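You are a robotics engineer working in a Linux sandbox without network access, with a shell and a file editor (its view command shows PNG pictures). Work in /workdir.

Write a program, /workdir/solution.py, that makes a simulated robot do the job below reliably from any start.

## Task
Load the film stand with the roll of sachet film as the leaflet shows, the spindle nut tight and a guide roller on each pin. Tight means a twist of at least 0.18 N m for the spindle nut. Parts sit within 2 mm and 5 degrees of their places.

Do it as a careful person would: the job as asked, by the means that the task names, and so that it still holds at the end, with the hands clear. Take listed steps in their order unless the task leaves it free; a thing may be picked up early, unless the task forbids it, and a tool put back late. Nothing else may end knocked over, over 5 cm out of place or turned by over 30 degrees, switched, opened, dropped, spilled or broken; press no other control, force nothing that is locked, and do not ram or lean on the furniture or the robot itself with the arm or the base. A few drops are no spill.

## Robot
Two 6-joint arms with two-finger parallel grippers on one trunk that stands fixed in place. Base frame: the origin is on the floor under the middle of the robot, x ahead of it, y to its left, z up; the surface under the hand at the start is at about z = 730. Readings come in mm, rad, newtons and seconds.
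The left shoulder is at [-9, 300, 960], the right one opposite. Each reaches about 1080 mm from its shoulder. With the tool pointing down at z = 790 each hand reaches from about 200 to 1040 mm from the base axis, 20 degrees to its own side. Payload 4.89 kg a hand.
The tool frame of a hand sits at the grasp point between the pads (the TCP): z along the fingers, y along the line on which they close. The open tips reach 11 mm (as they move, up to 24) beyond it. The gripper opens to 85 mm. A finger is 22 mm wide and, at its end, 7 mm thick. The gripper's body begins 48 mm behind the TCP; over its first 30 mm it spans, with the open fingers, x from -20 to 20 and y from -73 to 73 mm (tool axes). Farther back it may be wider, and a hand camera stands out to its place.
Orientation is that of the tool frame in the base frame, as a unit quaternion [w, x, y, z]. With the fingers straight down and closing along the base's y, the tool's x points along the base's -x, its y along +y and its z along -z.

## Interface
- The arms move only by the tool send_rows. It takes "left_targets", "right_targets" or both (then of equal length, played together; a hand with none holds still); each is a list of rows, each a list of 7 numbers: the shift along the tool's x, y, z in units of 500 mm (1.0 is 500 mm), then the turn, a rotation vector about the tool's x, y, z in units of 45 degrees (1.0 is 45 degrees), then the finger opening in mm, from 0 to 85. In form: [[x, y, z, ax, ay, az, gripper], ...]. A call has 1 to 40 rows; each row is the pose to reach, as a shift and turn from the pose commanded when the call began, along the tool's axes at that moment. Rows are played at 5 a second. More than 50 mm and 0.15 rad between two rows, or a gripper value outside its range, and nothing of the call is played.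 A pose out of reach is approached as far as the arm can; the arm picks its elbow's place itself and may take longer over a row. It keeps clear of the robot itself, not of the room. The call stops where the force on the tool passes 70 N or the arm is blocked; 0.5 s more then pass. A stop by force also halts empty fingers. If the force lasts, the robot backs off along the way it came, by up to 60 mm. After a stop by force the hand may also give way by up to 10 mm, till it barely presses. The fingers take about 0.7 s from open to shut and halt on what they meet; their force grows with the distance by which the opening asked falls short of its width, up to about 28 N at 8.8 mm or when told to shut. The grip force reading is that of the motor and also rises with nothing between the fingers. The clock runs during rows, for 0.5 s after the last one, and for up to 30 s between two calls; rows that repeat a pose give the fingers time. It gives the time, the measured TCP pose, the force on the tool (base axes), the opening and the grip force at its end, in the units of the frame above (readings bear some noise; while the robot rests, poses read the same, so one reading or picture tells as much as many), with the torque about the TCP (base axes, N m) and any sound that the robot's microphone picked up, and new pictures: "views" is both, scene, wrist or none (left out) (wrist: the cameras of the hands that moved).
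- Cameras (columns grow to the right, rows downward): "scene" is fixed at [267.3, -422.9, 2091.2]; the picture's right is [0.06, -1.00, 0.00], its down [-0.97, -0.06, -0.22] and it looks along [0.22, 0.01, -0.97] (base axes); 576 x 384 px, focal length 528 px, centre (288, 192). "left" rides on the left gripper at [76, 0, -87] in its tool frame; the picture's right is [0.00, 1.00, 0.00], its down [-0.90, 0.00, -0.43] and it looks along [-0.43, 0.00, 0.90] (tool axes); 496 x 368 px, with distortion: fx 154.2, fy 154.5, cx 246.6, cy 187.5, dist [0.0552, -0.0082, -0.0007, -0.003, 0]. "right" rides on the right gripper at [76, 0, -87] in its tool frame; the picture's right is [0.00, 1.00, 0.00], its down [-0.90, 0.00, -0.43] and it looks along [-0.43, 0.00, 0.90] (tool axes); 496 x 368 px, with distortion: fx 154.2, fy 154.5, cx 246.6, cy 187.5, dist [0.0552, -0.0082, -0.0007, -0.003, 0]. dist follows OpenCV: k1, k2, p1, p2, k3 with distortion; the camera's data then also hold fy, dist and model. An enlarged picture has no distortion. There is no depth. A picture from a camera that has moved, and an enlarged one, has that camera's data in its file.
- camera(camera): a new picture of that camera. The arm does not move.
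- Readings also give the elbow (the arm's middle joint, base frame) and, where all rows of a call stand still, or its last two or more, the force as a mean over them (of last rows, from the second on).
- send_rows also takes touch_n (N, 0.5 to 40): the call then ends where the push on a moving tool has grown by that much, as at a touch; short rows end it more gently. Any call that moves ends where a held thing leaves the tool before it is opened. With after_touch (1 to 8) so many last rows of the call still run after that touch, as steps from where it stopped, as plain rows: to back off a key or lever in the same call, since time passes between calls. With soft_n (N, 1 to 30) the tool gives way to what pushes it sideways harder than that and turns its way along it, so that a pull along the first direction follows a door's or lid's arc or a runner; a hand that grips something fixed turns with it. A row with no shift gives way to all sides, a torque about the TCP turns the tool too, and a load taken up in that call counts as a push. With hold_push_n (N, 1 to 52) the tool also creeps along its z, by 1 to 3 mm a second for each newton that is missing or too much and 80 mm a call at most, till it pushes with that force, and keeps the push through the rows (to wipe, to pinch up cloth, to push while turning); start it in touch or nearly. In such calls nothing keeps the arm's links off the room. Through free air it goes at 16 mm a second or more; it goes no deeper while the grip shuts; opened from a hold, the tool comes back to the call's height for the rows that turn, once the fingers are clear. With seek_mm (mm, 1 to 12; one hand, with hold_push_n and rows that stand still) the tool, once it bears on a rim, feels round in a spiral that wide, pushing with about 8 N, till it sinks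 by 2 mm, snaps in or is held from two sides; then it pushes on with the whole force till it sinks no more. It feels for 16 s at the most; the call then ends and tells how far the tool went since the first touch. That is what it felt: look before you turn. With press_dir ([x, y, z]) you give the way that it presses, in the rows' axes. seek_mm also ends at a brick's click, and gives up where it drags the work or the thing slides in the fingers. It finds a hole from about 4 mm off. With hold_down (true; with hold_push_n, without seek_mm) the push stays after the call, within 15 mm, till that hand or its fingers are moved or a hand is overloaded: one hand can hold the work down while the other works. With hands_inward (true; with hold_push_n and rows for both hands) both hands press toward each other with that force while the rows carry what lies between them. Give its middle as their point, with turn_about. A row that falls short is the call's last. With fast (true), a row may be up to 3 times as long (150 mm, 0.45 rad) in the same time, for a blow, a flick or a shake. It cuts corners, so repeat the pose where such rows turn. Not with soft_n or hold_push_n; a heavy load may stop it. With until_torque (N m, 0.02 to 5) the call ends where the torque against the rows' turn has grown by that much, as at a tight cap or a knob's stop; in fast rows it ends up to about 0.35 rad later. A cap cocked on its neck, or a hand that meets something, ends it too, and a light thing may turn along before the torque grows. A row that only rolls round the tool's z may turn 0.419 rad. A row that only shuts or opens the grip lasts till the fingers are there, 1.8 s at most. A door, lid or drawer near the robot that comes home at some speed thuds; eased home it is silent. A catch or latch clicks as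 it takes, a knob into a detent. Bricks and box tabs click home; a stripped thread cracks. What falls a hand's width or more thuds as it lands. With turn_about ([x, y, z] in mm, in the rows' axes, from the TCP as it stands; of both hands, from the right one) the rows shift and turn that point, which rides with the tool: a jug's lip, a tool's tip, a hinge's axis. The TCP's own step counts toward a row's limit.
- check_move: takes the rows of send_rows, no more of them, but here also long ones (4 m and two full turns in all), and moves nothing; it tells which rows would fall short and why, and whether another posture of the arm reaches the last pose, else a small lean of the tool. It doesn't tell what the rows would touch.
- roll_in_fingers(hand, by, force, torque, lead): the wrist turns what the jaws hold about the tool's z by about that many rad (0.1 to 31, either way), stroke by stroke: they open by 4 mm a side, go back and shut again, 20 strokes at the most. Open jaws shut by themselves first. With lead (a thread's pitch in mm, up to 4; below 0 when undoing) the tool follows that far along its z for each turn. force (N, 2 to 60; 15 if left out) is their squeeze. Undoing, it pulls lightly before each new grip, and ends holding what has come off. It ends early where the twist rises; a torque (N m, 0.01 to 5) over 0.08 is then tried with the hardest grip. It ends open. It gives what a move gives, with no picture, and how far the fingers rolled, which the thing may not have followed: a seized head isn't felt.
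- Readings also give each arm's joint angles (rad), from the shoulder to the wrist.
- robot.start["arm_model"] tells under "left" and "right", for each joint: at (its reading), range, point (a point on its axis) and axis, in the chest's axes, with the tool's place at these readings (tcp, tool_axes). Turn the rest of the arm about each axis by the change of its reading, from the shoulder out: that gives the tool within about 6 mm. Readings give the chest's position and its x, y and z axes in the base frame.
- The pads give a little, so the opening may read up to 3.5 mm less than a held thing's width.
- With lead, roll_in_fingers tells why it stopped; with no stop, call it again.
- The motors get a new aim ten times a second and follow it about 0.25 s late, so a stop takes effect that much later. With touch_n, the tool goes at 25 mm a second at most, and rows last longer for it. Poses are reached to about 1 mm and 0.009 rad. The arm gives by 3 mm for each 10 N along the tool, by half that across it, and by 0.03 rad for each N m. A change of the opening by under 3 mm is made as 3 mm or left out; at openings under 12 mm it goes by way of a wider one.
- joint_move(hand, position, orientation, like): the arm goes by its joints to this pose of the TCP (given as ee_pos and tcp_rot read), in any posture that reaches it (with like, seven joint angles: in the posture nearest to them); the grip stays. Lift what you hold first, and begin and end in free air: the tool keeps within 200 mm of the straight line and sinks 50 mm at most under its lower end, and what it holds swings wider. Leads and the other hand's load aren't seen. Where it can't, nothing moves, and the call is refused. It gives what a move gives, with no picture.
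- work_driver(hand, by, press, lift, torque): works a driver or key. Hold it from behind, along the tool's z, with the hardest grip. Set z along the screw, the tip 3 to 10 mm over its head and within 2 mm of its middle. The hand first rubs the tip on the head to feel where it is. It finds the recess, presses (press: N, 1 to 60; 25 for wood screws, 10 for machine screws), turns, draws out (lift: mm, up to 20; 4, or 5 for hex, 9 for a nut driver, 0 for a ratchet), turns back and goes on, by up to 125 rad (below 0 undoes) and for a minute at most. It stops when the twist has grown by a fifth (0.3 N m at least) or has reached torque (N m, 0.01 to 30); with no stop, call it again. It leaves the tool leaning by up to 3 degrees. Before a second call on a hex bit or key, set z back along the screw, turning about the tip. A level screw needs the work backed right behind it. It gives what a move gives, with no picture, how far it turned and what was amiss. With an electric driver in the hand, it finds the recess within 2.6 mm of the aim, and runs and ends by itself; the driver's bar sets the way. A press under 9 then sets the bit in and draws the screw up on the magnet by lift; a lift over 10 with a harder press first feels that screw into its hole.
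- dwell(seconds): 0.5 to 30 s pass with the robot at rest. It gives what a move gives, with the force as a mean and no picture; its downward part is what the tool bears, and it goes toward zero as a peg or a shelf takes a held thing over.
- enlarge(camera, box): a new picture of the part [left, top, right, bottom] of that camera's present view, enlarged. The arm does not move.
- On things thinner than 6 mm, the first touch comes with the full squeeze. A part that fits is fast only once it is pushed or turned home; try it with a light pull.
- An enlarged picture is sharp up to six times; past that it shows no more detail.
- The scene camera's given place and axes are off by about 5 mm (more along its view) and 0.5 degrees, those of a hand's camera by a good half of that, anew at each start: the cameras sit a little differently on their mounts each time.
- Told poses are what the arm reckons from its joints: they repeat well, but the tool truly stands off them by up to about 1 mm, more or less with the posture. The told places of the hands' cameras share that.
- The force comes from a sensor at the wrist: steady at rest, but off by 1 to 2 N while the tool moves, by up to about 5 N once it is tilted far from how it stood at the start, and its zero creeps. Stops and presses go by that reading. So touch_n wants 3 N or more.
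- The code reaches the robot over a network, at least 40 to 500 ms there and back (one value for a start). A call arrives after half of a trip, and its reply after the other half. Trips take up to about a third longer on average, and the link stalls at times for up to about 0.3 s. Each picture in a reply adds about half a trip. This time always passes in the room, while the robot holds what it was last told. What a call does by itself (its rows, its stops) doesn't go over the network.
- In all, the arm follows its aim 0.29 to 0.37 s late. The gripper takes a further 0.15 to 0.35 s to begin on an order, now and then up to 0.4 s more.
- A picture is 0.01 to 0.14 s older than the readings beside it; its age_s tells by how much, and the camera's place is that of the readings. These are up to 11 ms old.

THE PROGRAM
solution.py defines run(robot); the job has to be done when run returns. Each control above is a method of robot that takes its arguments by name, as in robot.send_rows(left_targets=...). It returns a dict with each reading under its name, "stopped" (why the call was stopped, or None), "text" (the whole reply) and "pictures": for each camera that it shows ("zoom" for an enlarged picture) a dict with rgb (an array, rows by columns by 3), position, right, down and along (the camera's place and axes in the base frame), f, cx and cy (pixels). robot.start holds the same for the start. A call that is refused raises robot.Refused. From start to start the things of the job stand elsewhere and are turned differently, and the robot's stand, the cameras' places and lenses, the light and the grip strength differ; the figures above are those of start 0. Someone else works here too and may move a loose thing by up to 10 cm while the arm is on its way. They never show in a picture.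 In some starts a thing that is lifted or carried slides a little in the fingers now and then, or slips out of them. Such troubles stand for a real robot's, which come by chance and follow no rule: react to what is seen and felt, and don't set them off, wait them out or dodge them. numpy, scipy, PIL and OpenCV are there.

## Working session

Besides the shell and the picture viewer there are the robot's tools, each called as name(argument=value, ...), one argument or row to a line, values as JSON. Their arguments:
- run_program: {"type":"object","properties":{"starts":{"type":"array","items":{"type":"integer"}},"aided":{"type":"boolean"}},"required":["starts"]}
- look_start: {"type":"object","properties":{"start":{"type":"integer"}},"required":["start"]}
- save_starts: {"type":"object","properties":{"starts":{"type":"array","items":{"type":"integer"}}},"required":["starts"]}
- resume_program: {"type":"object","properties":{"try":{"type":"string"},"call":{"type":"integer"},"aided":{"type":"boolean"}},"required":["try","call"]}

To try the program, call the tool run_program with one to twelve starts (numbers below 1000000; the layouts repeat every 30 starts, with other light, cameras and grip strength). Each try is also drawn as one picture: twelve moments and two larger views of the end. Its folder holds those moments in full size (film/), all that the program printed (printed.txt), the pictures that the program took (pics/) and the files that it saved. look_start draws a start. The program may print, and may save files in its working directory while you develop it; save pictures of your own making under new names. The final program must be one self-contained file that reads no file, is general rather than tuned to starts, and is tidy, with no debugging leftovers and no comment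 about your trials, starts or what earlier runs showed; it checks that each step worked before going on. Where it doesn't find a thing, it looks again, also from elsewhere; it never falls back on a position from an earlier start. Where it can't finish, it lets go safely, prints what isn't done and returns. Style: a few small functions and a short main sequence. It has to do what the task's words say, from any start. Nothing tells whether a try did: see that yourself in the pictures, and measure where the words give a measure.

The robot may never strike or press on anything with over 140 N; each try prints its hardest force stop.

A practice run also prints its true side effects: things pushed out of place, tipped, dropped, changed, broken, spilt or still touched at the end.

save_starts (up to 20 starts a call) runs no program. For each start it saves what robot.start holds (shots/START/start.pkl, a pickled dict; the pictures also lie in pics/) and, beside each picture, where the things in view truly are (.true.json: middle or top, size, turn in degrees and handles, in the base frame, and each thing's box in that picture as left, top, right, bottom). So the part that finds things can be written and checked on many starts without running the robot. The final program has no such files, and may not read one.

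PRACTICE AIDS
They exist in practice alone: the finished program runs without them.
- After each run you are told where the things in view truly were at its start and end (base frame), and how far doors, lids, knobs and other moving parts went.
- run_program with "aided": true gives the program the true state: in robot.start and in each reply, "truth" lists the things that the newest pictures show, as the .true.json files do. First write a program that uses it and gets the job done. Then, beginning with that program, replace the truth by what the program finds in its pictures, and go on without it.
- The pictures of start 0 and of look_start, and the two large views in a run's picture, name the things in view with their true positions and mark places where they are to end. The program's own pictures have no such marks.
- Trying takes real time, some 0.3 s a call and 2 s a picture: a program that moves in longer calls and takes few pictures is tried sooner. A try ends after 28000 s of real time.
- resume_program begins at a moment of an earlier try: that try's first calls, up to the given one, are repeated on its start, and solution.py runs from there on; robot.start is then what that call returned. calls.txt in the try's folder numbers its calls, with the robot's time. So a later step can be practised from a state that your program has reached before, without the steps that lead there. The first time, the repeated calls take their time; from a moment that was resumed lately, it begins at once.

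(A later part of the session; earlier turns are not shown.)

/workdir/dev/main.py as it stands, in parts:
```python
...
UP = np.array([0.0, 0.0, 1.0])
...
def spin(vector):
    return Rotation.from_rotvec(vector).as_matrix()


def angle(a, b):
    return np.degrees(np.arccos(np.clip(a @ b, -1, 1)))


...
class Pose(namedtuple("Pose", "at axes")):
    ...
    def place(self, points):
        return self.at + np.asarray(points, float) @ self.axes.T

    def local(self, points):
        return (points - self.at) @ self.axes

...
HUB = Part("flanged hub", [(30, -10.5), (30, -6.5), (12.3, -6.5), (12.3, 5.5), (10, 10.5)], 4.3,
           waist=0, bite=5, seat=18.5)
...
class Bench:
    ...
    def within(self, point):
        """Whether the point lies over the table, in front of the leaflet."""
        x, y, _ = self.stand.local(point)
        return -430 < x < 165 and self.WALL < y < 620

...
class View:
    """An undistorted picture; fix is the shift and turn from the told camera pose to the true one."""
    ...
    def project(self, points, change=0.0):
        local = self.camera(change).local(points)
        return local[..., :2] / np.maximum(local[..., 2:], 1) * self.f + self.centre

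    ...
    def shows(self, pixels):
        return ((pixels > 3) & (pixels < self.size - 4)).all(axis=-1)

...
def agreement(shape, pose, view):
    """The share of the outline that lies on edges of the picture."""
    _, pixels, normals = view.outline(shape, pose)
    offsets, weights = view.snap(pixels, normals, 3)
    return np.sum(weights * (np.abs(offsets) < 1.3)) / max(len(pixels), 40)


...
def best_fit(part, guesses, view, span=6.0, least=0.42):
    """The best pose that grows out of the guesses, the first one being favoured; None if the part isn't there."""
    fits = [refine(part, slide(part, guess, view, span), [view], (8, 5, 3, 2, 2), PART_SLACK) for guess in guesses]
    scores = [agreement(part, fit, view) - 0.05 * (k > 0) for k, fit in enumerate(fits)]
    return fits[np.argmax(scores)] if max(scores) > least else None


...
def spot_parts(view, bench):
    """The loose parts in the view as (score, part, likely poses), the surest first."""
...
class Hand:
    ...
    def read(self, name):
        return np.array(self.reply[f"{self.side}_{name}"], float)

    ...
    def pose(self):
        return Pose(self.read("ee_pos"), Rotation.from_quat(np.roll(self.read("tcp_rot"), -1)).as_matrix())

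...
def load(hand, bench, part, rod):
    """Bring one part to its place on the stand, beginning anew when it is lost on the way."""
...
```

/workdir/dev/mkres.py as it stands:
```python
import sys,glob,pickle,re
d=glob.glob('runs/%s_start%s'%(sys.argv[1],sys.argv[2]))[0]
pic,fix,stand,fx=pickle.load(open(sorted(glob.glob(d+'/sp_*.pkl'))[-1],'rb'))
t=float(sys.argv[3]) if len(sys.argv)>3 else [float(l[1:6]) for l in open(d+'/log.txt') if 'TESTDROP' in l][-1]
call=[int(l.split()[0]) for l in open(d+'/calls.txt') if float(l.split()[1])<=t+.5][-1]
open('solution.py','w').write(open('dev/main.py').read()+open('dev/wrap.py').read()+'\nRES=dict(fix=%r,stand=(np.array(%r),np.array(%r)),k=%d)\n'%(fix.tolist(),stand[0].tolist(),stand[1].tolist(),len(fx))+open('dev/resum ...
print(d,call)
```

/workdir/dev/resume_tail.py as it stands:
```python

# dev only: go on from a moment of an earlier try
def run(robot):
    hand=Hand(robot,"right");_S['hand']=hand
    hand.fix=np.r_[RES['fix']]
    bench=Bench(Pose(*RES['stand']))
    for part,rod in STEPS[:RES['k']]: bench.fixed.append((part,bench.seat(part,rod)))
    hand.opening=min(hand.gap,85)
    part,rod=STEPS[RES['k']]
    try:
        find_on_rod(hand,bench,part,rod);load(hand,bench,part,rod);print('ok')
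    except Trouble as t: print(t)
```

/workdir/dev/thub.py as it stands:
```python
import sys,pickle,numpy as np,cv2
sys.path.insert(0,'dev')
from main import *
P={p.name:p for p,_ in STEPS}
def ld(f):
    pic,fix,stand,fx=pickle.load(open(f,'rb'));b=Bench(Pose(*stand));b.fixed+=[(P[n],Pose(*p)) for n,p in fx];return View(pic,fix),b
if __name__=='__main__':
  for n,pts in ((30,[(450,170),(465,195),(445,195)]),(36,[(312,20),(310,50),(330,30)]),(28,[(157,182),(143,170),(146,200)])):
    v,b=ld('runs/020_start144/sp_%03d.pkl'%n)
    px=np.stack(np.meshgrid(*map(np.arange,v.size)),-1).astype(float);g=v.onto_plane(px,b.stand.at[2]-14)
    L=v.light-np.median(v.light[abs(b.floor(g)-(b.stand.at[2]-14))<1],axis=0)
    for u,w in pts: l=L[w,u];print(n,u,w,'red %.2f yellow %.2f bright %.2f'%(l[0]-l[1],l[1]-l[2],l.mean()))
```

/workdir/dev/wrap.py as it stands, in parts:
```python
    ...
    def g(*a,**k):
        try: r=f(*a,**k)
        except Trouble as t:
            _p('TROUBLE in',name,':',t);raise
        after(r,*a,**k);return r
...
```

resume_program(
  try="051_start3652",
  call=254,
)

```text
start 3652: the program ran to its end; ended at 454 s after 124 calls; force stops 0; side effects: none; picture: runs/053_start3652/film.png
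truly, at the start (base frame, mm): cork brake ring middle [553.0, -413.0, 744.0], turned 2.0 degrees; flanged hub middle [745.0, -253.0, 750.0], turned 122.0 degrees; film roll middle [537.0, -591.0, 771.0], turned -168.0 degrees; clamping cone middle [752.0, -555.0, 750.0], turned 16.0 degrees; guide roller middle [693.0, -16.0, 771.0], turned -21.0 degrees; guide roller middle [557.0, -223.0, 771.0], turned -83.0 degrees; spindle nut middle [456.0, -464.0, 742.0], turned -65.0 degrees; film stand base middle [635.0, -360.0, 798.0], turned -90.0 degrees; film stand work board middle [625.0, -360.0, 741.0], turned -90.0 degrees
truly, at the end (base frame, mm): flanged hub middle [635.0, -325.0, 772.0], turned 125.0 degrees; film roll middle [636.0, -325.0, 797.0], turned -169.0 degrees; clamping cone middle [635.0, -325.0, 827.0], turned 16.0 degrees; guide roller middle [693.0, -16.0, 771.0], turned -21.0 degrees; guide roller middle [557.0, -223.0, 771.0], turned -83.0 degrees; spindle nut middle [635.0, -325.0, 853.0], turned 77.0 degrees; film stand base middle [635.0, -360.0, 798.0], turned -90.0 degrees; film stand work board middle [625.0, -360.0, 741.0], turned -90.0 degrees; film stand leaflet middle [897.0, -360.0, 863.0], turned -90.0 degrees; kitchen scale tare button middle [564.0, 445.0, 779.0], slid to -0.0 (shut 0.0, open 2.0); kitchen scale middle [650.0, 500.0, 769.0], turned -90.0 degrees
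truly, parts that move: kitchen scale tare button slides from 0 (shut) to 2 (open) mm: -0 at the start, -0 to -0 on the way, -0 at the end
ok
```

```bash
cd /workdir && cut -c1-230 $(ls -d runs/*_start3652 | tail -1)/log.txt
```

```text
[  304]    fit#1 spindle nut None 
[  304] on rod spindle nut None
[  308]    survey#2 roller 0.95 [ 559 -222  771] t0
[  312]    survey#3 roller 1.02 [696 -15 771] t0; roller 1.02 [ 558 -223  771] t0
[  319]    survey#4 
[  323]    survey#5 
[  328]    survey#6 
[  332]    survey#7 
[  336]    survey#8 roller 1.02 [694 -16 771] t0
[  341]    survey#9 roller 1.00 [695 -14 771] t0
[  346]    survey#10 
[  352]    survey#11 
[  357]    survey#12 nut 0.93 [  378 -1026   744] t90
[  359]    survey#13 nut 0.89 [  377 -1026   744] t90
[  359]    fit#14 spindle nut [  376.8 -1026.6   743.3] tilt 92.6 agr 0.55 d [-0.3 -1.  -0.5]
[  359]    fit#15 spindle nut None 
[  359]    fit#16 spindle nut [  374.2 -1028.    738.9] tilt 83.8 agr 0.49 d [-2.6 -1.4 -4.4]
[  359] grasp spindle nut [  376.8 -1026.6   743.3] tilt 92.6 tool z [0.05, -0.24, -0.97] y [1.0, 0.02, 0.04] lean 90 held [-0.   0.  19.9] open 32.0 room 12.8 head 5.3
[  369]    fit#17 spindle nut [  375.7 -1025.2   746. ] tilt 90.2 agr 0.80 d [-1.1  1.5  2.7]
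[  369]    fit#18 spindle nut [  371.7 -1024.7   746.4] tilt 90.0 agr 0.57 d [-4.1  0.4  0.4]
[  377] picked gap 16.1 force 44.4
[  399] set down [ 565.7 -612.7  774.7] tool z [-0.0, -0.62, -0.79]
[  405]    fit#19 spindle nut None 
[  405] on rod spindle nut None
[  411]    survey#20 roller 0.96 [ 559 -222  771] t0; nut 0.71 [ 569 -608  754] t90; roller 0.68 [ 565 -595  769] t42
[  416]    survey#21 nut 1.01 [ 567 -615  748] t0; roll 0.55 [ 789 -535  780] t42
[  416]    fit#22 spindle nut [ 567.8 -614.9  748.5] tilt 9.1 agr 0.99 d [ 0.5 -0.1  0.7]
[  416]    fit#23 spindle nut [ 567.2 -614.8  752. ] tilt 170.9 agr 0.72 d [-0.6  0.1  3.5]
[  416] grasp spindle nut [ 567.8 -614.9  747.8] tilt 0.0 tool z [0.0, 0.0, -1.0] y [0.0, 1.0, 0.0] lean 0 held [ 0.   0.  20.9] open 44.0 room 124.8 head 4.5
[  422]    fit#24 spindle nut [ 565.6 -614.5  749.1] tilt 0.5 agr 0.75 d [-2.2  0.4  1.3]
[  422]    fit#25 spindle nut None 
[  430] picked gap 27.6 force 44.7
[  430]    mount plan (0, np.float64(18.999999999999886))
[  439]    fit#26 spindle nut [ 635.4 -324.7  890.2] tilt 0.4 agr 0.77 d [-0.9 -0.   0.8]
[  439]    held [ 0.9 -0.  20. ] axis [-0.001, -0.001, -1.0] change [ 0.9 -0.  -0.8]
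[  441]    fit#27 spindle nut [ 636.  -325.7  867.6] tilt 0.3 agr 0.80 d [-0.2  0.   0.2]
[  441]    held [ 1.1 -0.  19.8] axis [-0.009, -0.001, -1.0] change [ 0.2  0.  -0.2]
[  441]    mount plan (0, np.float64(18.999999999999886))
[  446]       ! [ 636.4 -324.8  874.2] F [-0.2  0.4  1.4] ['stopped in row 3 (right hand): the force..']
[  454]    fit#28 spindle nut [ 635.5 -324.8  854.5] tilt 0.2 agr 0.70 d [-0.7  0.3  8.7]
[  454] on rod spindle nut [-0.7  0.3  8.7] tilt 0.2
```

```bash
cd /workdir && for d in runs/0[234]*; do p=$(tail -1 $d/printed.txt 2>/dev/null); case "$p" in *loaded*|ok) ;; *) [ -f $d/log.txt ] && echo "$d drops=$(grep -c TESTDROP $d/log.txt): $(echo $p | cut -c1-150)";; esac; done
```

```text
runs/020_start140 drops=2: Not done: clamping cone, spindle nut, guide roller, guide roller (the clamping cone was not found).
runs/020_start141 drops=2: Not done: spindle nut, guide roller, guide roller (a pose was out of reach).
runs/020_start143 drops=1: Not done: brake ring, flanged hub, film roll, clamping cone, spindle nut, guide roller, guide roller (a pose was out of reach).
runs/020_start144 drops=1: Not done: flanged hub, film roll, clamping cone, spindle nut, guide roller, guide roller (the flanged hub was not found).
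runs/020_start146 drops=0: Not done: brake ring, flanged hub, film roll, clamping cone, spindle nut, guide roller, guide roller (the stand was not found).
runs/028_start143 drops=1: Not done: brake ring, flanged hub, film roll, clamping cone, spindle nut, guide roller, guide roller (the brake ring was not found).
runs/028_start148 drops=2: Not done: clamping cone, spindle nut, guide roller, guide roller (the clamping cone was not found).
runs/028_start149 drops=3: Not done: spindle nut, guide roller, guide roller (the spindle nut was not found).
runs/028_start150 drops=1: Not done: brake ring, flanged hub, film roll, clamping cone, spindle nut, guide roller, guide roller (the brake ring was not found).
runs/029_start143 drops=0: the brake ring can't be gripped where it lies
runs/033_start144 drops=0: the flanged hub was not found
runs/037_start265 drops=0: 
runs/038_start265 drops=0: 
runs/039_start267 drops=0: 
runs/040_start254 drops=0: IndexError: too many indices for array: array is 1-dimensional, but 2 were indexed
runs/042_start150 drops=0: the brake ring can't be gripped where it lies
runs/046_start265 drops=0: 
```

```bash
cd /workdir && tail -8 runs/042_start150/log.txt | cut -c1-220; tail -4 runs/029_start143/log.txt | cut -c1-220; python3 dev/mkres.py 028 143;  python3 dev/mkres.py 020 144; python3 dev/mkres.py 028 150
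```

```text
[  224]    fit#73 brake ring None 
[  224]    fit#74 brake ring None 
[  224]    fit#75 brake ring None 
[  224]    fit#76 brake ring None 
[  224]    fit#77 brake ring None 
[  224]    fit#78 brake ring None 
[  224] on rod brake ring None
[  224] TROUBLE in load : the brake ring can't be gripped where it lies
[  180]    fit#69 brake ring None 
[  180]    fit#70 brake ring None 
[  180] on rod brake ring None
[  180] TROUBLE in load : the brake ring can't be gripped where it lies
runs/028_start143 59
runs/020_start144 112
runs/028_start150 55
```

resume_program(
  try="028_start150",
  call=55,
)

```text
start 150: the program ran to its end; ended at 191 s after 95 calls; force stops 0; side effects: none; picture: runs/054_start150/film.png
truly, at the start (base frame, mm): cork brake ring middle [495.0, -167.0, 744.0], turned 96.0 degrees; flanged hub middle [688.0, -134.0, 750.0], turned -106.0 degrees; film roll middle [566.0, -657.0, 771.0], turned 176.0 degrees; clamping cone middle [662.0, -699.0, 750.0], turned 70.0 degrees; guide roller middle [743.0, -278.0, 771.0], turned 5.0 degrees; guide roller middle [558.0, -225.0, 771.0], turned -74.0 degrees; spindle nut middle [732.0, -504.0, 748.0], turned -53.0 degrees; film stand base middle [635.0, -410.0, 798.0], turned -90.0 degrees; film stand work board middle [625.0, -410.0, 741.0], turned -90.0 degrees; film stand leaflet middle [907.0, -398.0, 863.0], turned -90.0 degrees
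truly, at the end (base frame, mm): cork brake ring middle [635.0, -375.0, 758.0], turned -9.0 degrees; flanged hub middle [688.0, -134.0, 750.0], turned -106.0 degrees; film roll middle [566.0, -657.0, 771.0], turned 176.0 degrees; clamping cone middle [662.0, -699.0, 750.0], turned 70.0 degrees; guide roller middle [743.0, -278.0, 771.0], turned 5.0 degrees; guide roller middle [558.0, -225.0, 771.0], turned -74.0 degrees; spindle nut middle [732.0, -504.0, 748.0], turned -53.0 degrees; film stand base middle [635.0, -410.0, 798.0], turned -90.0 degrees; film stand work board middle [625.0, -410.0, 741.0], turned -90.0 degrees; film stand leaflet middle [907.0, -398.0, 863.0], turned -90.0 degrees; kitchen scale tare button middle [564.0, 395.0, 779.0], slid to -0.0 (shut 0.0, open 2.0); kitchen scale middle [650.0, 450.0, 769.0], turned -90.0 degrees
truly, parts that move: kitchen scale tare button slides from 0 (shut) to 2 (open) mm: -0 at the start, -0 to -0 on the way, -0 at the end
ok
```

```bash
cd /workdir && grep -v "None $" $(ls -d runs/*_start150 | tail -1)/log.txt | cut -c1-200 | head -40; python3 dev/mkres.py 028 143
```

```text
[   75] on rod brake ring None
[   82]    survey#7 roller 0.97 [ 557 -224  770] t0; nut 0.93 [ 732 -504  748] t0; hub 0.92 [ 667 -159  770] t90; ring 0.79 [ 639 -497  772] t90; roller 0.77 [ 733 -283  772] t20; cone 0.63 [ 664 -686
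[   86]    survey#8 cone 1.03 [ 662 -699  750] t0; roller 0.99 [ 743 -276  770] t0; nut 0.98 [ 732 -504  748] t0; roll 0.95 [ 565 -659  770] t0; ring 0.65 [ 638 -497  772] t90
[   86]    fit#9 brake ring [ 639.  -494.5  779.3] tilt 90.3 agr 0.53 d [0.8 2.2 7.8]
[   86] grasp brake ring [ 639.  -494.5  779.3] tilt 90.3 tool z [0.04, 0.01, -1.0] y [-0.46, 0.89, -0.01] lean 90 held [ 0.   0.  21.8] open 24.0 room 10.0 head 22.3
[   97]    fit#11 brake ring [ 638.4 -495.5  772.1] tilt 90.2 agr 0.74 d [-0.6 -1.  -7.2]
[   97] grasp brake ring [ 638.4 -495.5  772.1] tilt 90.2 tool z [0.64, 0.35, -0.68] y [-0.47, 0.88, 0.0] lean 90 held [-0.   0.  21.8] open 24.0 room 10.1 head 8.4
[  106]    fit#12 brake ring [ 640.7 -494.6  771.8] tilt 89.8 agr 0.76 d [ 2.3  0.9 -0.3]
[  114] picked gap 8.0 force 20.2
[  133] set down [ 619.6 -596.6  771.3] tool z [0.68, -0.39, -0.62]
[  140] on rod brake ring None
[  147]    survey#19 ring 0.98 [ 625 -599  744] t0; roller 0.95 [ 557 -224  770] t0; nut 0.93 [ 732 -504  748] t0; hub 0.92 [ 667 -160  770] t90; roller 0.75 [ 733 -283  772] t20; cone 0.69 [ 663 -687
[  152]    survey#20 cone 1.03 [ 663 -699  750] t0; roll 1.00 [ 566 -658  770] t0; ring 0.96 [ 625 -599  744] t0; nut 0.96 [ 732 -504  748] t0
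[  152]    fit#21 brake ring [ 624.1 -598.3  746.1] tilt 4.8 agr 0.82 d [-1.   0.3  2.6]
[  152] grasp brake ring [ 624.1 -598.3  743.5] tilt 0.0 tool z [0.0, 0.0, -1.0] y [0.0, 1.0, 0.0] lean 0 held [ 0.  0. 21.] open 52.0 room 11.6 head 1.5
[  158]    fit#22 brake ring [ 624.5 -598.5  743.3] tilt 1.1 agr 0.75 d [ 0.4 -0.1 -0.2]
[  166] picked gap 36.0 force 19.8
[  166]    mount plan (0, np.float64(71.0))
[  175]    fit#23 brake ring [ 634.9 -375.   883.4] tilt 1.6 agr 0.71 d [ 0.5  0.3 -1. ]
[  175]    held [-0.5  0.3 22. ] axis [0.024, 0.011, -1.0] change [-0.5  0.3  1. ]
[  177]    fit#24 brake ring [ 634.  -375.5  863.5] tilt 0.5 agr 0.67 d [-0.  0.  0.]
[  177]    held [-0.5  0.3 22. ] axis [0.014, 0.009, -1.0] change [ 0.  0. -0.]
[  177]    mount plan (0, np.float64(71.0))
[  182]       ! [ 634.5 -375.3  861.9] F [ 0.1 -0.2 -0.4] ['stopped in row 5 (right hand): the force..']
[  190]    fit#25 brake ring [ 634.7 -374.7  757.5] tilt 1.6 agr 0.65 d [0.4 0.5 0. ]
[  190] on rod brake ring [0.4 0.5 0. ] tilt 1.6
runs/028_start143 59
```

resume_program(
  try="028_start143",
  call=59,
)

```text
start 143: the program ran to its end; ended at 187 s after 88 calls; force stops 0; side effects: none; picture: runs/055_start143/film.png
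truly, at the start (base frame, mm): cork brake ring middle [486.0, 23.0, 744.0], turned 123.0 degrees; flanged hub middle [737.0, -110.0, 750.0], turned -85.0 degrees; film roll middle [535.0, -352.0, 771.0], turned -159.0 degrees; clamping cone middle [728.0, -537.0, 750.0], turned 31.0 degrees; guide roller middle [771.0, -294.0, 771.0], turned -14.0 degrees; guide roller middle [520.0, -269.0, 771.0], turned 50.0 degrees; spindle nut middle [625.0, -525.0, 748.0], turned -113.0 degrees; film stand base middle [635.0, -360.0, 798.0], turned -90.0 degrees; film stand work board middle [625.0, -360.0, 741.0], turned -90.0 degrees
truly, at the end (base frame, mm): cork brake ring middle [635.0, -325.0, 758.0], turned 102.0 degrees; flanged hub middle [737.0, -110.0, 750.0], turned -85.0 degrees; film roll middle [535.0, -352.0, 771.0], turned -159.0 degrees; clamping cone middle [728.0, -537.0, 750.0], turned 31.0 degrees; guide roller middle [771.0, -294.0, 771.0], turned -14.0 degrees; guide roller middle [520.0, -269.0, 771.0], turned 50.0 degrees; spindle nut middle [625.0, -525.0, 748.0], turned -113.0 degrees; film stand base middle [635.0, -360.0, 798.0], turned -90.0 degrees; film stand work board middle [625.0, -360.0, 741.0], turned -90.0 degrees; film stand leaflet middle [901.0, -351.0, 863.0], turned -90.0 degrees; kitchen scale tare button middle [564.0, 445.0, 779.0], slid to -0.0 (shut 0.0, open 2.0); kitchen scale middle [650.0, 500.0, 769.0], turned -90.0 degrees
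truly, parts that move: kitchen scale tare button slides from 0 (shut) to 2 (open) mm: -0 at the start, -0 to -0 on the way, -0 at the end
ok
```

```bash
cd /workdir && grep -v "None $" $(ls -d runs/*_start143 | tail -1)/log.txt | cut -c1-200 | head -30; python3 dev/mkres.py 020 144
```

```text
[   80] on rod brake ring None
[   87]    survey#7 roll 1.02 [ 535 -352  771] t0; nut 1.02 [ 626 -526  748] t0; cone 0.98 [ 728 -539  750] t0; roller 0.98 [ 772 -294  771] t0; hub 0.93 [ 738 -110  750] t0; roller 0.93 [ 520 -269  7
[   87]    fit#8 brake ring [ 602.8 -335.   771.5] tilt 89.3 agr 0.90 d [-0.3  0.1 -0.2]
[   87] grasp brake ring [ 602.8 -335.   771.5] tilt 89.3 tool z [0.03, 0.02, -1.0] y [-0.29, 0.96, 0.01] lean 90 held [-0.   0.  21.8] open 24.0 room 12.1 head 14.3
[   95]    fit#9 brake ring [ 602.2 -335.3  773.1] tilt 90.1 agr 0.89 d [-0.6 -0.3  1.6]
[  103] picked gap 7.9 force 22.1
[  123] set down [ 564.6 -642.6  771.5] tool z [0.0, 0.79, -0.62]
[  130] on rod brake ring None
[  137]    survey#16 nut 1.03 [ 626 -526  748] t0; roll 1.02 [ 535 -352  771] t0; cone 0.98 [ 729 -539  750] t0; roller 0.97 [ 773 -294  771] t0; roller 0.94 [ 521 -269  771] t0; hub 0.93 [ 739 -110  
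[  142]    survey#17 hub 1.01 [ 738 -111  750] t0; nut 0.90 [ 520 -269  754] t90; roller 0.88 [ 521 -266  771] t0
[  147]    survey#18 ring 1.01 [ 568 -635  744] t0; cone 1.01 [ 729 -537  750] t0; nut 0.99 [ 626 -525  748] t0
[  147]    fit#19 brake ring [ 567.5 -634.9  743.7] tilt 6.5 agr 0.93 d [-0.2  0.2 -0. ]
[  147] grasp brake ring [ 567.5 -634.9  743.7] tilt 0.0 tool z [0.0, 0.0, -1.0] y [0.0, 1.0, 0.0] lean 0 held [ 0.  0. 21.] open 52.0 room 55.7 head 1.5
[  153]    fit#20 brake ring [ 567.  -635.1  744.2] tilt 0.3 agr 0.88 d [-0.6 -0.1  0.5]
[  162] picked gap 35.5 force 22.5
[  162]    mount plan (0, np.float64(71.0))
[  171]    fit#21 brake ring [ 634.4 -326.   884.9] tilt 0.7 agr 0.79 d [ 0.1 -0.1  0.6]
[  171]    held [-0.1 -0.1 20.4] axis [0.004, 0.005, -1.0] change [-0.1 -0.1 -0.6]
[  173]    fit#22 brake ring [ 635.2 -325.7  864. ] tilt 0.2 agr 0.82 d [ 0.1 -0.  -0.1]
[  173]    held [-0.2 -0.1 20.5] axis [0.006, 0.005, -1.0] change [-0.1 -0.   0.1]
[  173]    mount plan (0, np.float64(69.0))
[  179]       ! [ 635.8 -325.6  862. ] F [ 0.6  0.5 -0.3] ['stopped in row 5 (right hand): the force..']
[  187]    fit#23 brake ring [ 635.2 -325.8  758.1] tilt 0.7 agr 0.71 d [ 0.2 -0.3  0.4]
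[  187] on rod brake ring [ 0.2 -0.3  0.4] tilt 0.7
runs/020_start144 112
```

resume_program(
  try="020_start144",
  call=112,
)

```text
start 144: the program ran to its end; ended at 1204 s after 1136 calls; force stops 0; side effects: none; picture: runs/056_start144/film.png
truly, at the start (base frame, mm): cork brake ring middle [617.0, -120.0, 744.0], turned 97.0 degrees; flanged hub middle [702.0, -29.0, 750.0], turned -20.0 degrees; film roll middle [733.0, -719.0, 771.0], turned -114.0 degrees; clamping cone middle [671.0, -553.0, 750.0], turned -59.0 degrees; guide roller middle [771.0, -379.0, 771.0], turned 179.0 degrees; guide roller middle [624.0, -4.0, 771.0], turned 93.0 degrees; spindle nut middle [554.0, -274.0, 748.0], turned -34.0 degrees
truly, at the end (base frame, mm): cork brake ring middle [685.0, -375.0, 758.0], turned 92.0 degrees; flanged hub middle [644.0, -497.0, 767.0], turned -17.0 degrees; film roll middle [733.0, -719.0, 771.0], turned -114.0 degrees; clamping cone middle [671.0, -553.0, 750.0], turned -59.0 degrees; guide roller middle [771.0, -379.0, 771.0], turned 179.0 degrees; guide roller middle [624.0, -4.0, 771.0], turned 93.0 degrees; spindle nut middle [554.0, -274.0, 748.0], turned -34.0 degrees; film stand base middle [685.0, -410.0, 798.0], turned -90.0 degrees; film stand work board middle [675.0, -410.0, 741.0], turned -90.0 degrees; film stand leaflet middle [948.0, -430.0, 863.0], turned -90.0 degrees; kitchen scale tare button middle [614.0, 395.0, 779.0], slid to -0.0 (shut 0.0, open 2.0)
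truly, parts that move: kitchen scale tare button slides from 0 (shut) to 2 (open) mm: -0 at the start, -0 to -0 on the way, -0 at the end
the flanged hub can't be gripped where it lies
```

```bash
cd /workdir && grep -v "None $" $(ls -d runs/*_start144 | tail -1)/log.txt | cut -c1-200 | head -30
```

```text
[  136] on rod flanged hub None
[  140]    survey#6 cone 1.03 [ 672 -553  750] t0; nut 1.01 [ 555 -273  748] t0; roller 0.97 [ 773 -378  771] t0; hub 0.53 [ 643 -498  784] t90
[  144]    survey#7 cone 1.04 [ 672 -553  750] t0; roll 0.99 [ 736 -721  771] t0; nut 0.94 [ 555 -275  748] t0; roller 0.86 [ 770 -379  771] t0
[  151]    survey#10 nut 1.02 [ 555 -273  748] t0; roller 0.98 [625  -2 771] t0; roller 0.93 [ 785 -398  750] t90
[  156]    survey#11 cone 1.03 [ 672 -553  750] t0; roll 0.91 [ 738 -718  771] t0; hub 0.86 [ 650 -495  764] t0
[  159]    survey#12 
[  162]    survey#13 nut 0.96 [ 555 -273  748] t0; cone 0.62 [ 664 -541  762] t90; hub 0.62 [ 630 -492  785] t65
[  166]    survey#14 nut 0.97 [ 555 -273  748] t0; roller 0.96 [625  -3 771] t0
[  171]    survey#15 nut 0.88 [624  -5 754] t90
[  174]    survey#16 roller 1.01 [ 773 -380  771] t0
[  178]    survey#17 cone 1.03 [ 672 -553  750] t0; roller 1.01 [ 772 -377  771] t0; roll 1.01 [ 733 -720  771] t0; hub 0.81 [ 648 -500  786] t65
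[  183]    survey#18 ring 0.78 [ 748 -678  758] t90; roll 0.52 [ 739 -708  780] t42
[  187]    survey#19 
[  191]    survey#20 
[  199]    survey#21 roller 0.99 [626  -4 771] t0
[  206]    survey#22 cone 1.03 [ 672 -553  750] t0; roller 0.99 [ 773 -378  771] t0; nut 0.97 [ 555 -275  748] t0; roll 0.87 [ 733 -716  771] t0
[  211]    survey#25 cone 1.04 [ 672 -553  750] t0; roller 0.99 [ 773 -379  771] t0; nut 0.99 [ 554 -273  748] t0; hub 0.69 [ 646 -497  768] t140
[  216]    survey#26 roller 0.97 [625  -3 771] t0
[  222]    survey#27 cone 1.04 [ 672 -552  750] t0; roll 0.99 [ 735 -719  771] t0; roller 0.94 [ 771 -379  771] t0; hub 0.84 [ 645 -501  782] t42
[  226]    survey#28 cone 1.02 [ 672 -552  750] t0
[  230]    survey#29 nut 0.98 [ 555 -273  748] t0
[  235]    survey#30 roller 1.01 [627  -3 771] t0; nut 0.99 [ 556 -273  748] t0
[  240]    survey#31 
[  244]    survey#32 roller 1.01 [ 772 -380  771] t0
[  248]    survey#33 cone 1.04 [ 672 -553  750] t0; roller 0.97 [ 772 -378  771] t0; roll 0.72 [ 733 -709  771] t0
[  254]    survey#34 roll 0.91 [ 733 -711  777] t20; hub 0.61 [  846 -1111   762] t65
[  258]    survey#35 
[  258]    fit#36 flanged hub [  847.5 -1115.9   764.9] tilt 63.9 agr 0.61 d [ 1.8 -4.5  3.3]
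[  258] TROUBLE in plan_grasp : the flanged hub can't be gripped where it lies
[  258] TROUBLE in pick : the flanged hub can't be gripped where it lies
```

```bash
cd /workdir && python3 - <<'EOF'
import cv2,glob,numpy as np
d='runs/056_start144/'
T=[cv2.imread(glob.glob(d+'ov_%03d_*'%n)[0]) for n in (6,7,8,11,25,27,34,36)]
cv2.imwrite('dev/m.png',np.vstack([np.hstack(T[:4]),np.hstack(T[4:])]))
EOF
```

```text
(no output)
```

View /workdir/dev/m.png

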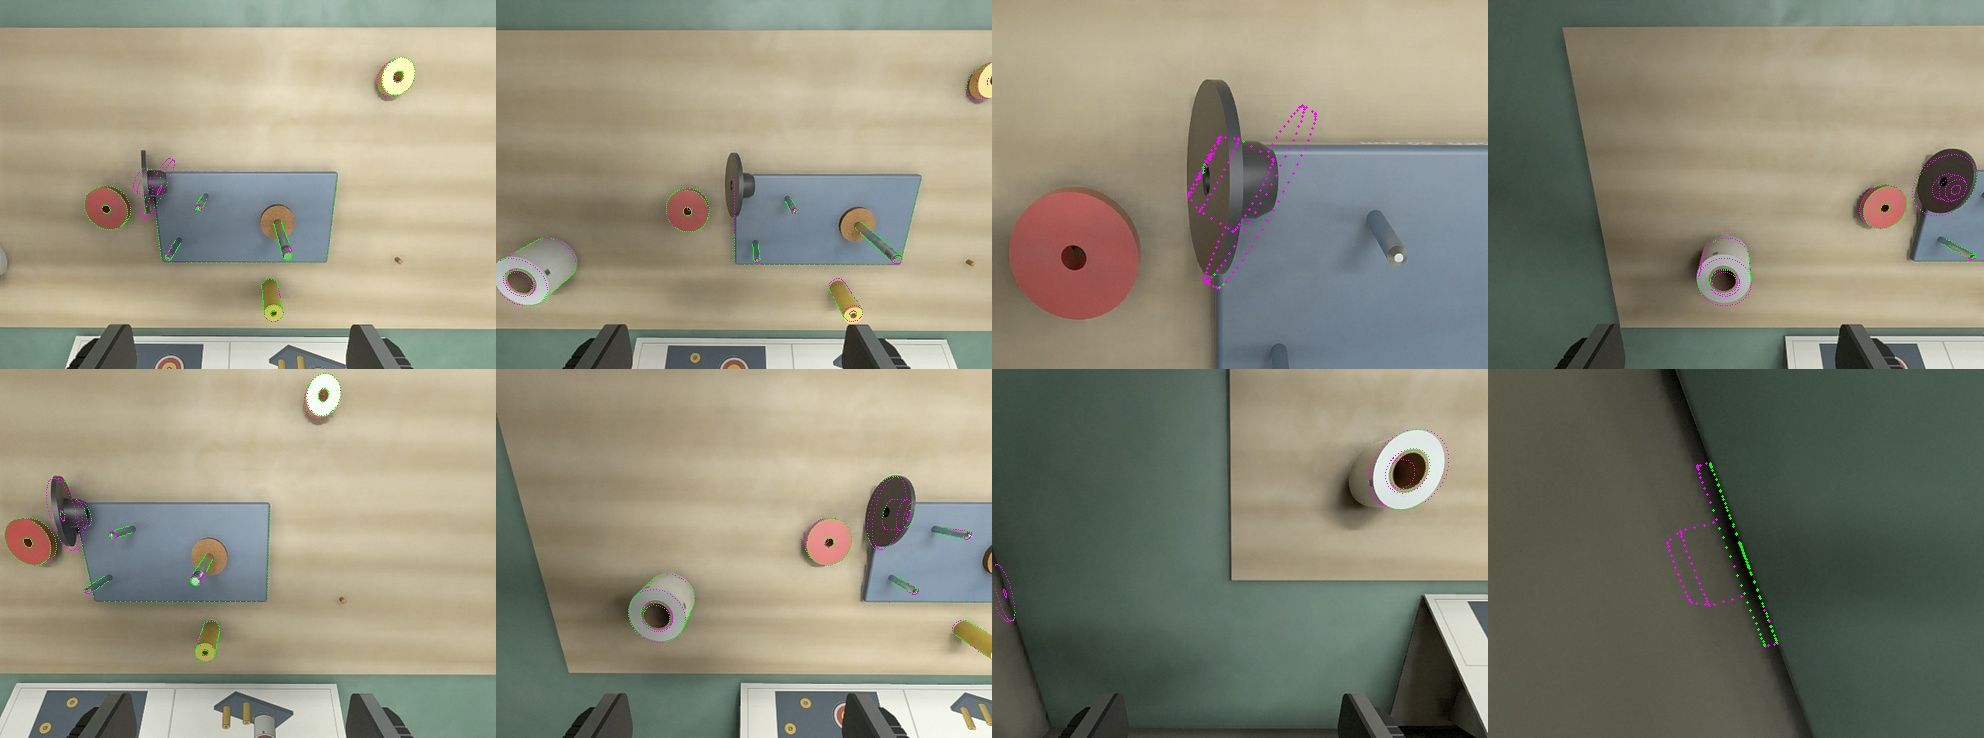

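```bash
cd /workdir && cat > dev/t17.py <<'EOF'
import sys,pickle,time;sys.path.insert(0,'dev')
from main import *
import glob
for f in sorted(glob.glob('runs/056_start144/bf_0[012]*.pkl')):
    name,gs,pic,fix,span=pickle.load(open(f,'rb'))
    if len(gs)<20: continue
    v=View(pic,fix);at=gs[0][0];print(f,at.round())
    for tilts in (((0, 1), (20, 8), (42, 12), (65, 12), (90, 24), (140, 12), (180, 1)),((112,12),)):
        A=[spin(np.radians(tilt) * np.array([np.cos(a), np.sin(a), 0])) for tilt, count in tilts for a in np.arange(count) * 2 * np.pi / count]
        for dz,span in ((0,6),(0,12),(-12,6),(-12,12)):
            p=best_fit(HUB,[Pose(at+dz*UP,a) for a in A],v,span,least=0)
            print(len(A),dz,span,p.at.round(),round(angle(p.axis,UP)),round(agreement(HUB,p,v),2))
EOF
python3 dev/t17.py
```

```text
runs/056_start144/bf_009.pkl [ 643. -498.  784.]
70 0 6 [ 642. -497.  778.] 74 0.3
70 0 12 [ 642. -497.  779.] 74 0.31
70 -12 6 [ 643. -502.  771.] 89 0.3
70 -12 12 [ 645. -506.  784.] 90 0.32
12 0 6 [ 644. -497.  770.] 112 0.34
12 0 12 [ 644. -497.  770.] 112 0.35
12 -12 6 [ 644. -497.  769.] 112 0.33
12 -12 12 [ 644. -497.  769.] 113 0.36
runs/056_start144/bf_024.pkl [ 648. -500.  786.]
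70 0 6 [ 644. -494.  778.] 91 0.48
70 0 12 [ 644. -494.  777.] 91 0.47
70 -12 6 [ 644. -495.  774.] 90 0.46
70 -12 12 [ 644. -495.  774.] 90 0.44
12 0 6 [ 643. -495.  780.] 110 0.28
12 0 12 [ 644. -495.  778.] 111 0.25
12 -12 6 [ 645. -497.  766.] 113 0.29
12 -12 12 [ 645. -497.  765.] 113 0.31
```

```bash
cd /workdir && cat > /tmp/e.py <<'EOF'
import sys;sys.path.insert(0,'dev');from ed import Ed; rep=Ed()
rep('''    def within(self, point):
        """Whether the point lies over the table, in front of the leaflet."""
        x, y, _ = self.stand.local(point)
        return -430 < x < 165 and self.WALL < y < 620
''','''    def within(self, part, pose):
        """Whether the part would lie on the table, in front of the leaflet and this side of the wall."""
        x, y, _ = self.stand.local(pose.at)
        return -430 < x < 165 and y < 620 and self.stand.local(pose.place(part.rims))[:, 1].min() > self.WALL - 7
''')
rep('''    return [(score, part, poses) for score, poses, part, blob in found if score > 0.5 and bench.within(poses[0].at)
            and not any(rival > score + 0.03 and other[blob].mean() > 0.5 for rival, _, _, other in found)]''',
'''    return [(score, part, poses) for score, poses, part, blob in found if score > 0.5 and bench.within(part, poses[0])
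            and not any(rival > score + 0.03 and other[blob].mean() > 0.5 for rival, _, _, other in found)]''')
EOF
python3 /tmp/e.py; awk 'length>120' dev/main.py
cat > dev/t18.py <<'EOF'
import sys,pickle,numpy as np,cv2,glob
sys.path.insert(0,'dev')
from main import *
from thub import ld
n=0
for f in sorted(glob.glob('runs/0[345]*/sp_*.pkl')):
    v,b=ld(f)
    if v.shows(v.project(b.stand.place([[x,-740,-24] for x in (-300,-150,0,150)]))).any():
        n+=1
        if n>70: break
        r=[(p.name.split()[1],round(s,2),b.stand.local(g[0].at).round().tolist()) for s,p,g in spot_parts(v,b) if b.stand.local(g[0].at)[1]<-560]
        if r: print(f,r)
print(n)
EOF
OMP_NUM_THREADS=1 python3 dev/t18.py
```

```text
runs/051_start3652/sp_050.pkl [('nut', np.float64(0.94), [-259.0, -700.0, -10.0])]
runs/053_start3652/sp_012.pkl [('nut', np.float64(0.93), [-257.0, -702.0, -10.0])]
runs/053_start3652/sp_013.pkl [('nut', np.float64(0.89), [-258.0, -701.0, -10.0])]
runs/056_start144/sp_034.pkl [('hub', np.float64(0.61), [159.0, -737.0, 8.0])]
runs/056_start144/sp_072.pkl [('hub', np.float64(0.58), [159.0, -737.0, 8.0])]
runs/056_start144/sp_110.pkl [('hub', np.float64(0.57), [157.0, -737.0, 8.0])]
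runs/056_start144/sp_148.pkl [('hub', np.float64(0.54), [156.0, -737.0, 8.0])]
runs/056_start144/sp_186.pkl [('hub', np.float64(0.55), [154.0, -737.0, 8.0])]
runs/056_start144/sp_224.pkl [('hub', np.float64(0.57), [156.0, -737.0, 8.0])]
runs/056_start144/sp_262.pkl [('hub', np.float64(0.54), [159.0, -737.0, 8.0])]
runs/056_start144/sp_300.pkl [('hub', np.float64(0.6), [158.0, -737.0, 8.0])]
55
```

```bash
cd /workdir && cat > /tmp/e.py <<'EOF'
import sys;sys.path.insert(0,'dev');from ed import Ed; rep=Ed()
rep('''    def within(self, part, pose):
        """Whether the part would lie on the table, in front of the leaflet and this side of the wall."""
        x, y, _ = self.stand.local(pose.at)
        return -430 < x < 165 and y < 620 and self.stand.local(pose.place(part.rims))[:, 1].min() > self.WALL - 7
''','''    def within(self, point):
        """Whether the point lies over the table, in front of the leaflet."""
        x, y, _ = self.stand.local(point)
        return -430 < x < 165 and self.WALL < y < 620
''')
rep('bench.within(part, poses[0])','bench.within(poses[0].at)')
rep('''(bright < -1.05)
''','''(bright < -1.05) & (across > bench.WALL + 30)
''')
EOF
python3 /tmp/e.py; awk 'length>120' dev/main.py; OMP_NUM_THREADS=1 python3 dev/t18.py; diff dev/main_v3.py dev/main.py | grep '^>' | cut -c1-130
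```

```text
runs/051_start3652/sp_050.pkl [('nut', np.float64(0.94), [-259.0, -700.0, -10.0])]
runs/053_start3652/sp_012.pkl [('nut', np.float64(0.93), [-257.0, -702.0, -10.0])]
runs/053_start3652/sp_013.pkl [('nut', np.float64(0.89), [-258.0, -701.0, -10.0])]
55
> class OutOfReach(Trouble):
>     """The arm went as far as it could, short of the pose asked."""
> 
> 
> Hold = namedtuple("Hold", "lean twist height width")    # the tool leans from a part's axis and twists about its own
> 
> 
>     def holds(self):
>         """The ways to hold it, the best first: by the waist, by the widest place to turn it over, by the two faces."""
>         ends = [self.top - 7] if self.top > 20 else []
>         for lean in (0, 12, 25, 45, 90, 72, 108, 125, 135, 160, 180):
>             for height in [self.waist if lean <= MOUNTING_LEAN else widest] + ends:
>                 yield Hold(lean, 0, height, 2 * self.radius(height))
>         yield Hold(90, 90, 0, self.top - self.bottom)
>     WALL = -744
>         """Whether the point lies over the table, in front of the leaflet."""
>         return -430 < x < 165 and self.WALL < y < 620
> 
>     def lookout(self, point):
>         """The place on the board's level nearest to the point over which the hand keeps clear of the side wall."""
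>         x, y, _ = self.stand.local(point)
>         return self.stand.place([x, max(y, self.WALL + 140), -14])
>         return min((175 + 0.5 * z - x).min(), (y - self.WALL).min(),
> def best_fit(part, guesses, view, span=6.0, least=0.42):
>     return fits[np.argmax(scores)] if max(scores) > least else None
>     depth, across, _ = np.moveaxis(bench.stand.local(ground), -1, 0)
>     paper = (abs(depth + 152) < 14) & (abs(across - 340) < 72) | (depth > 160)    # the board's label, the leaflet
>     contrast = cv2.morphologyEx(bright, cv2.MORPH_TOPHAT, np.ones((41, 41)))
>     white = grey & (yellow < -0.1) & (bright > 0.1)
>     glint = (red < -0.05) & (bright + yellow > 0.25) & (contrast + yellow.clip(0) > 0.3)
>     brass = (yellow > 0.25) & (yellow > 1.8 * red) | (white | glint) & ~paper
>     dark = (abs(red) < 0.2) & (abs(yellow) < 0.3) & (bright < -1.05) & (across > bench.WALL + 30)
>              NUT: brass,
>     free = (cv2.dilate(known, np.ones((5, 5), np.uint8)) == 0) & (depth < 200)
>     """How well the part, in the best of its attitudes, covers the blob; its likeliest poses and the upright one."""
>     best = sorted(matches, key=lambda match: -match[0])[:7]
>     return best[0][0], [pose for _, pose in best + matches[:1]]
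>             raise OutOfReach("a pose was out of reach")
>     def rise(self, by=None, step=20.0):
>         """Straight up by so much, else to the cruising height; no farther than the arm reaches."""
>         with suppress(OutOfReach):
>             self.move(self.pose.shifted(by * UP) if by else cruising(self.pose), step)
> 
>         self.rise(step=step)
>             self.rise(60, step)
>         for goal in filter(self.reaches, goals):
>             with suppress(OutOfReach):
>                 self.travel(goal)
>                 return self.look(point, radius)
>         return None
> SEARCH_ROWS = ((-40, (-35, 265, -335)), (-270, (-335, -35, 265)), (80, (415, 115, -185, -550)),
>                (-290, (-580,)), (-110, (-580, 480)))
>     hand.rise(40)
>     if pose is None or agreement(part, pose, view) < 0.65:
>         pose = best_fit(part, [Pose(guesses[0].at, axes) for axes in ATTITUDES], view, least=0.64) or pose
>     view = hand.peer(bench.lookout(place), 200)
>     for shift in (0, 35):
>             visited.append(lead[0].at + [0, shift, 0] if lead else stations.pop(0))
> def grasps(bench, part, pose, lean, twist, height, width):
>     """The ways to take the part with this hold that touch nothing else."""
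>         axes = upright @ facing(roll, lean) @ spin(np.radians(twist) * UP)
>     for lean, *rest in part.holds():
>                    for grasp in grasps(bench, part, way, side, *rest)]
>     hand.grip(max(grasp.width - 12, 0))
>     hand.rise(20, 10)
>     hand.rise(30, 10)
>             return hand.rise(30, 10)
>     hand.rise()
>         hand.rise(25, 10)
```

```bash
cd /workdir && cp dev/main.py dev/main_v5.py && cat dev/main.py dev/wrap.py > solution.py; python3 -c "import ast;ast.parse(open('solution.py').read())"
```

```text
(no output)
```

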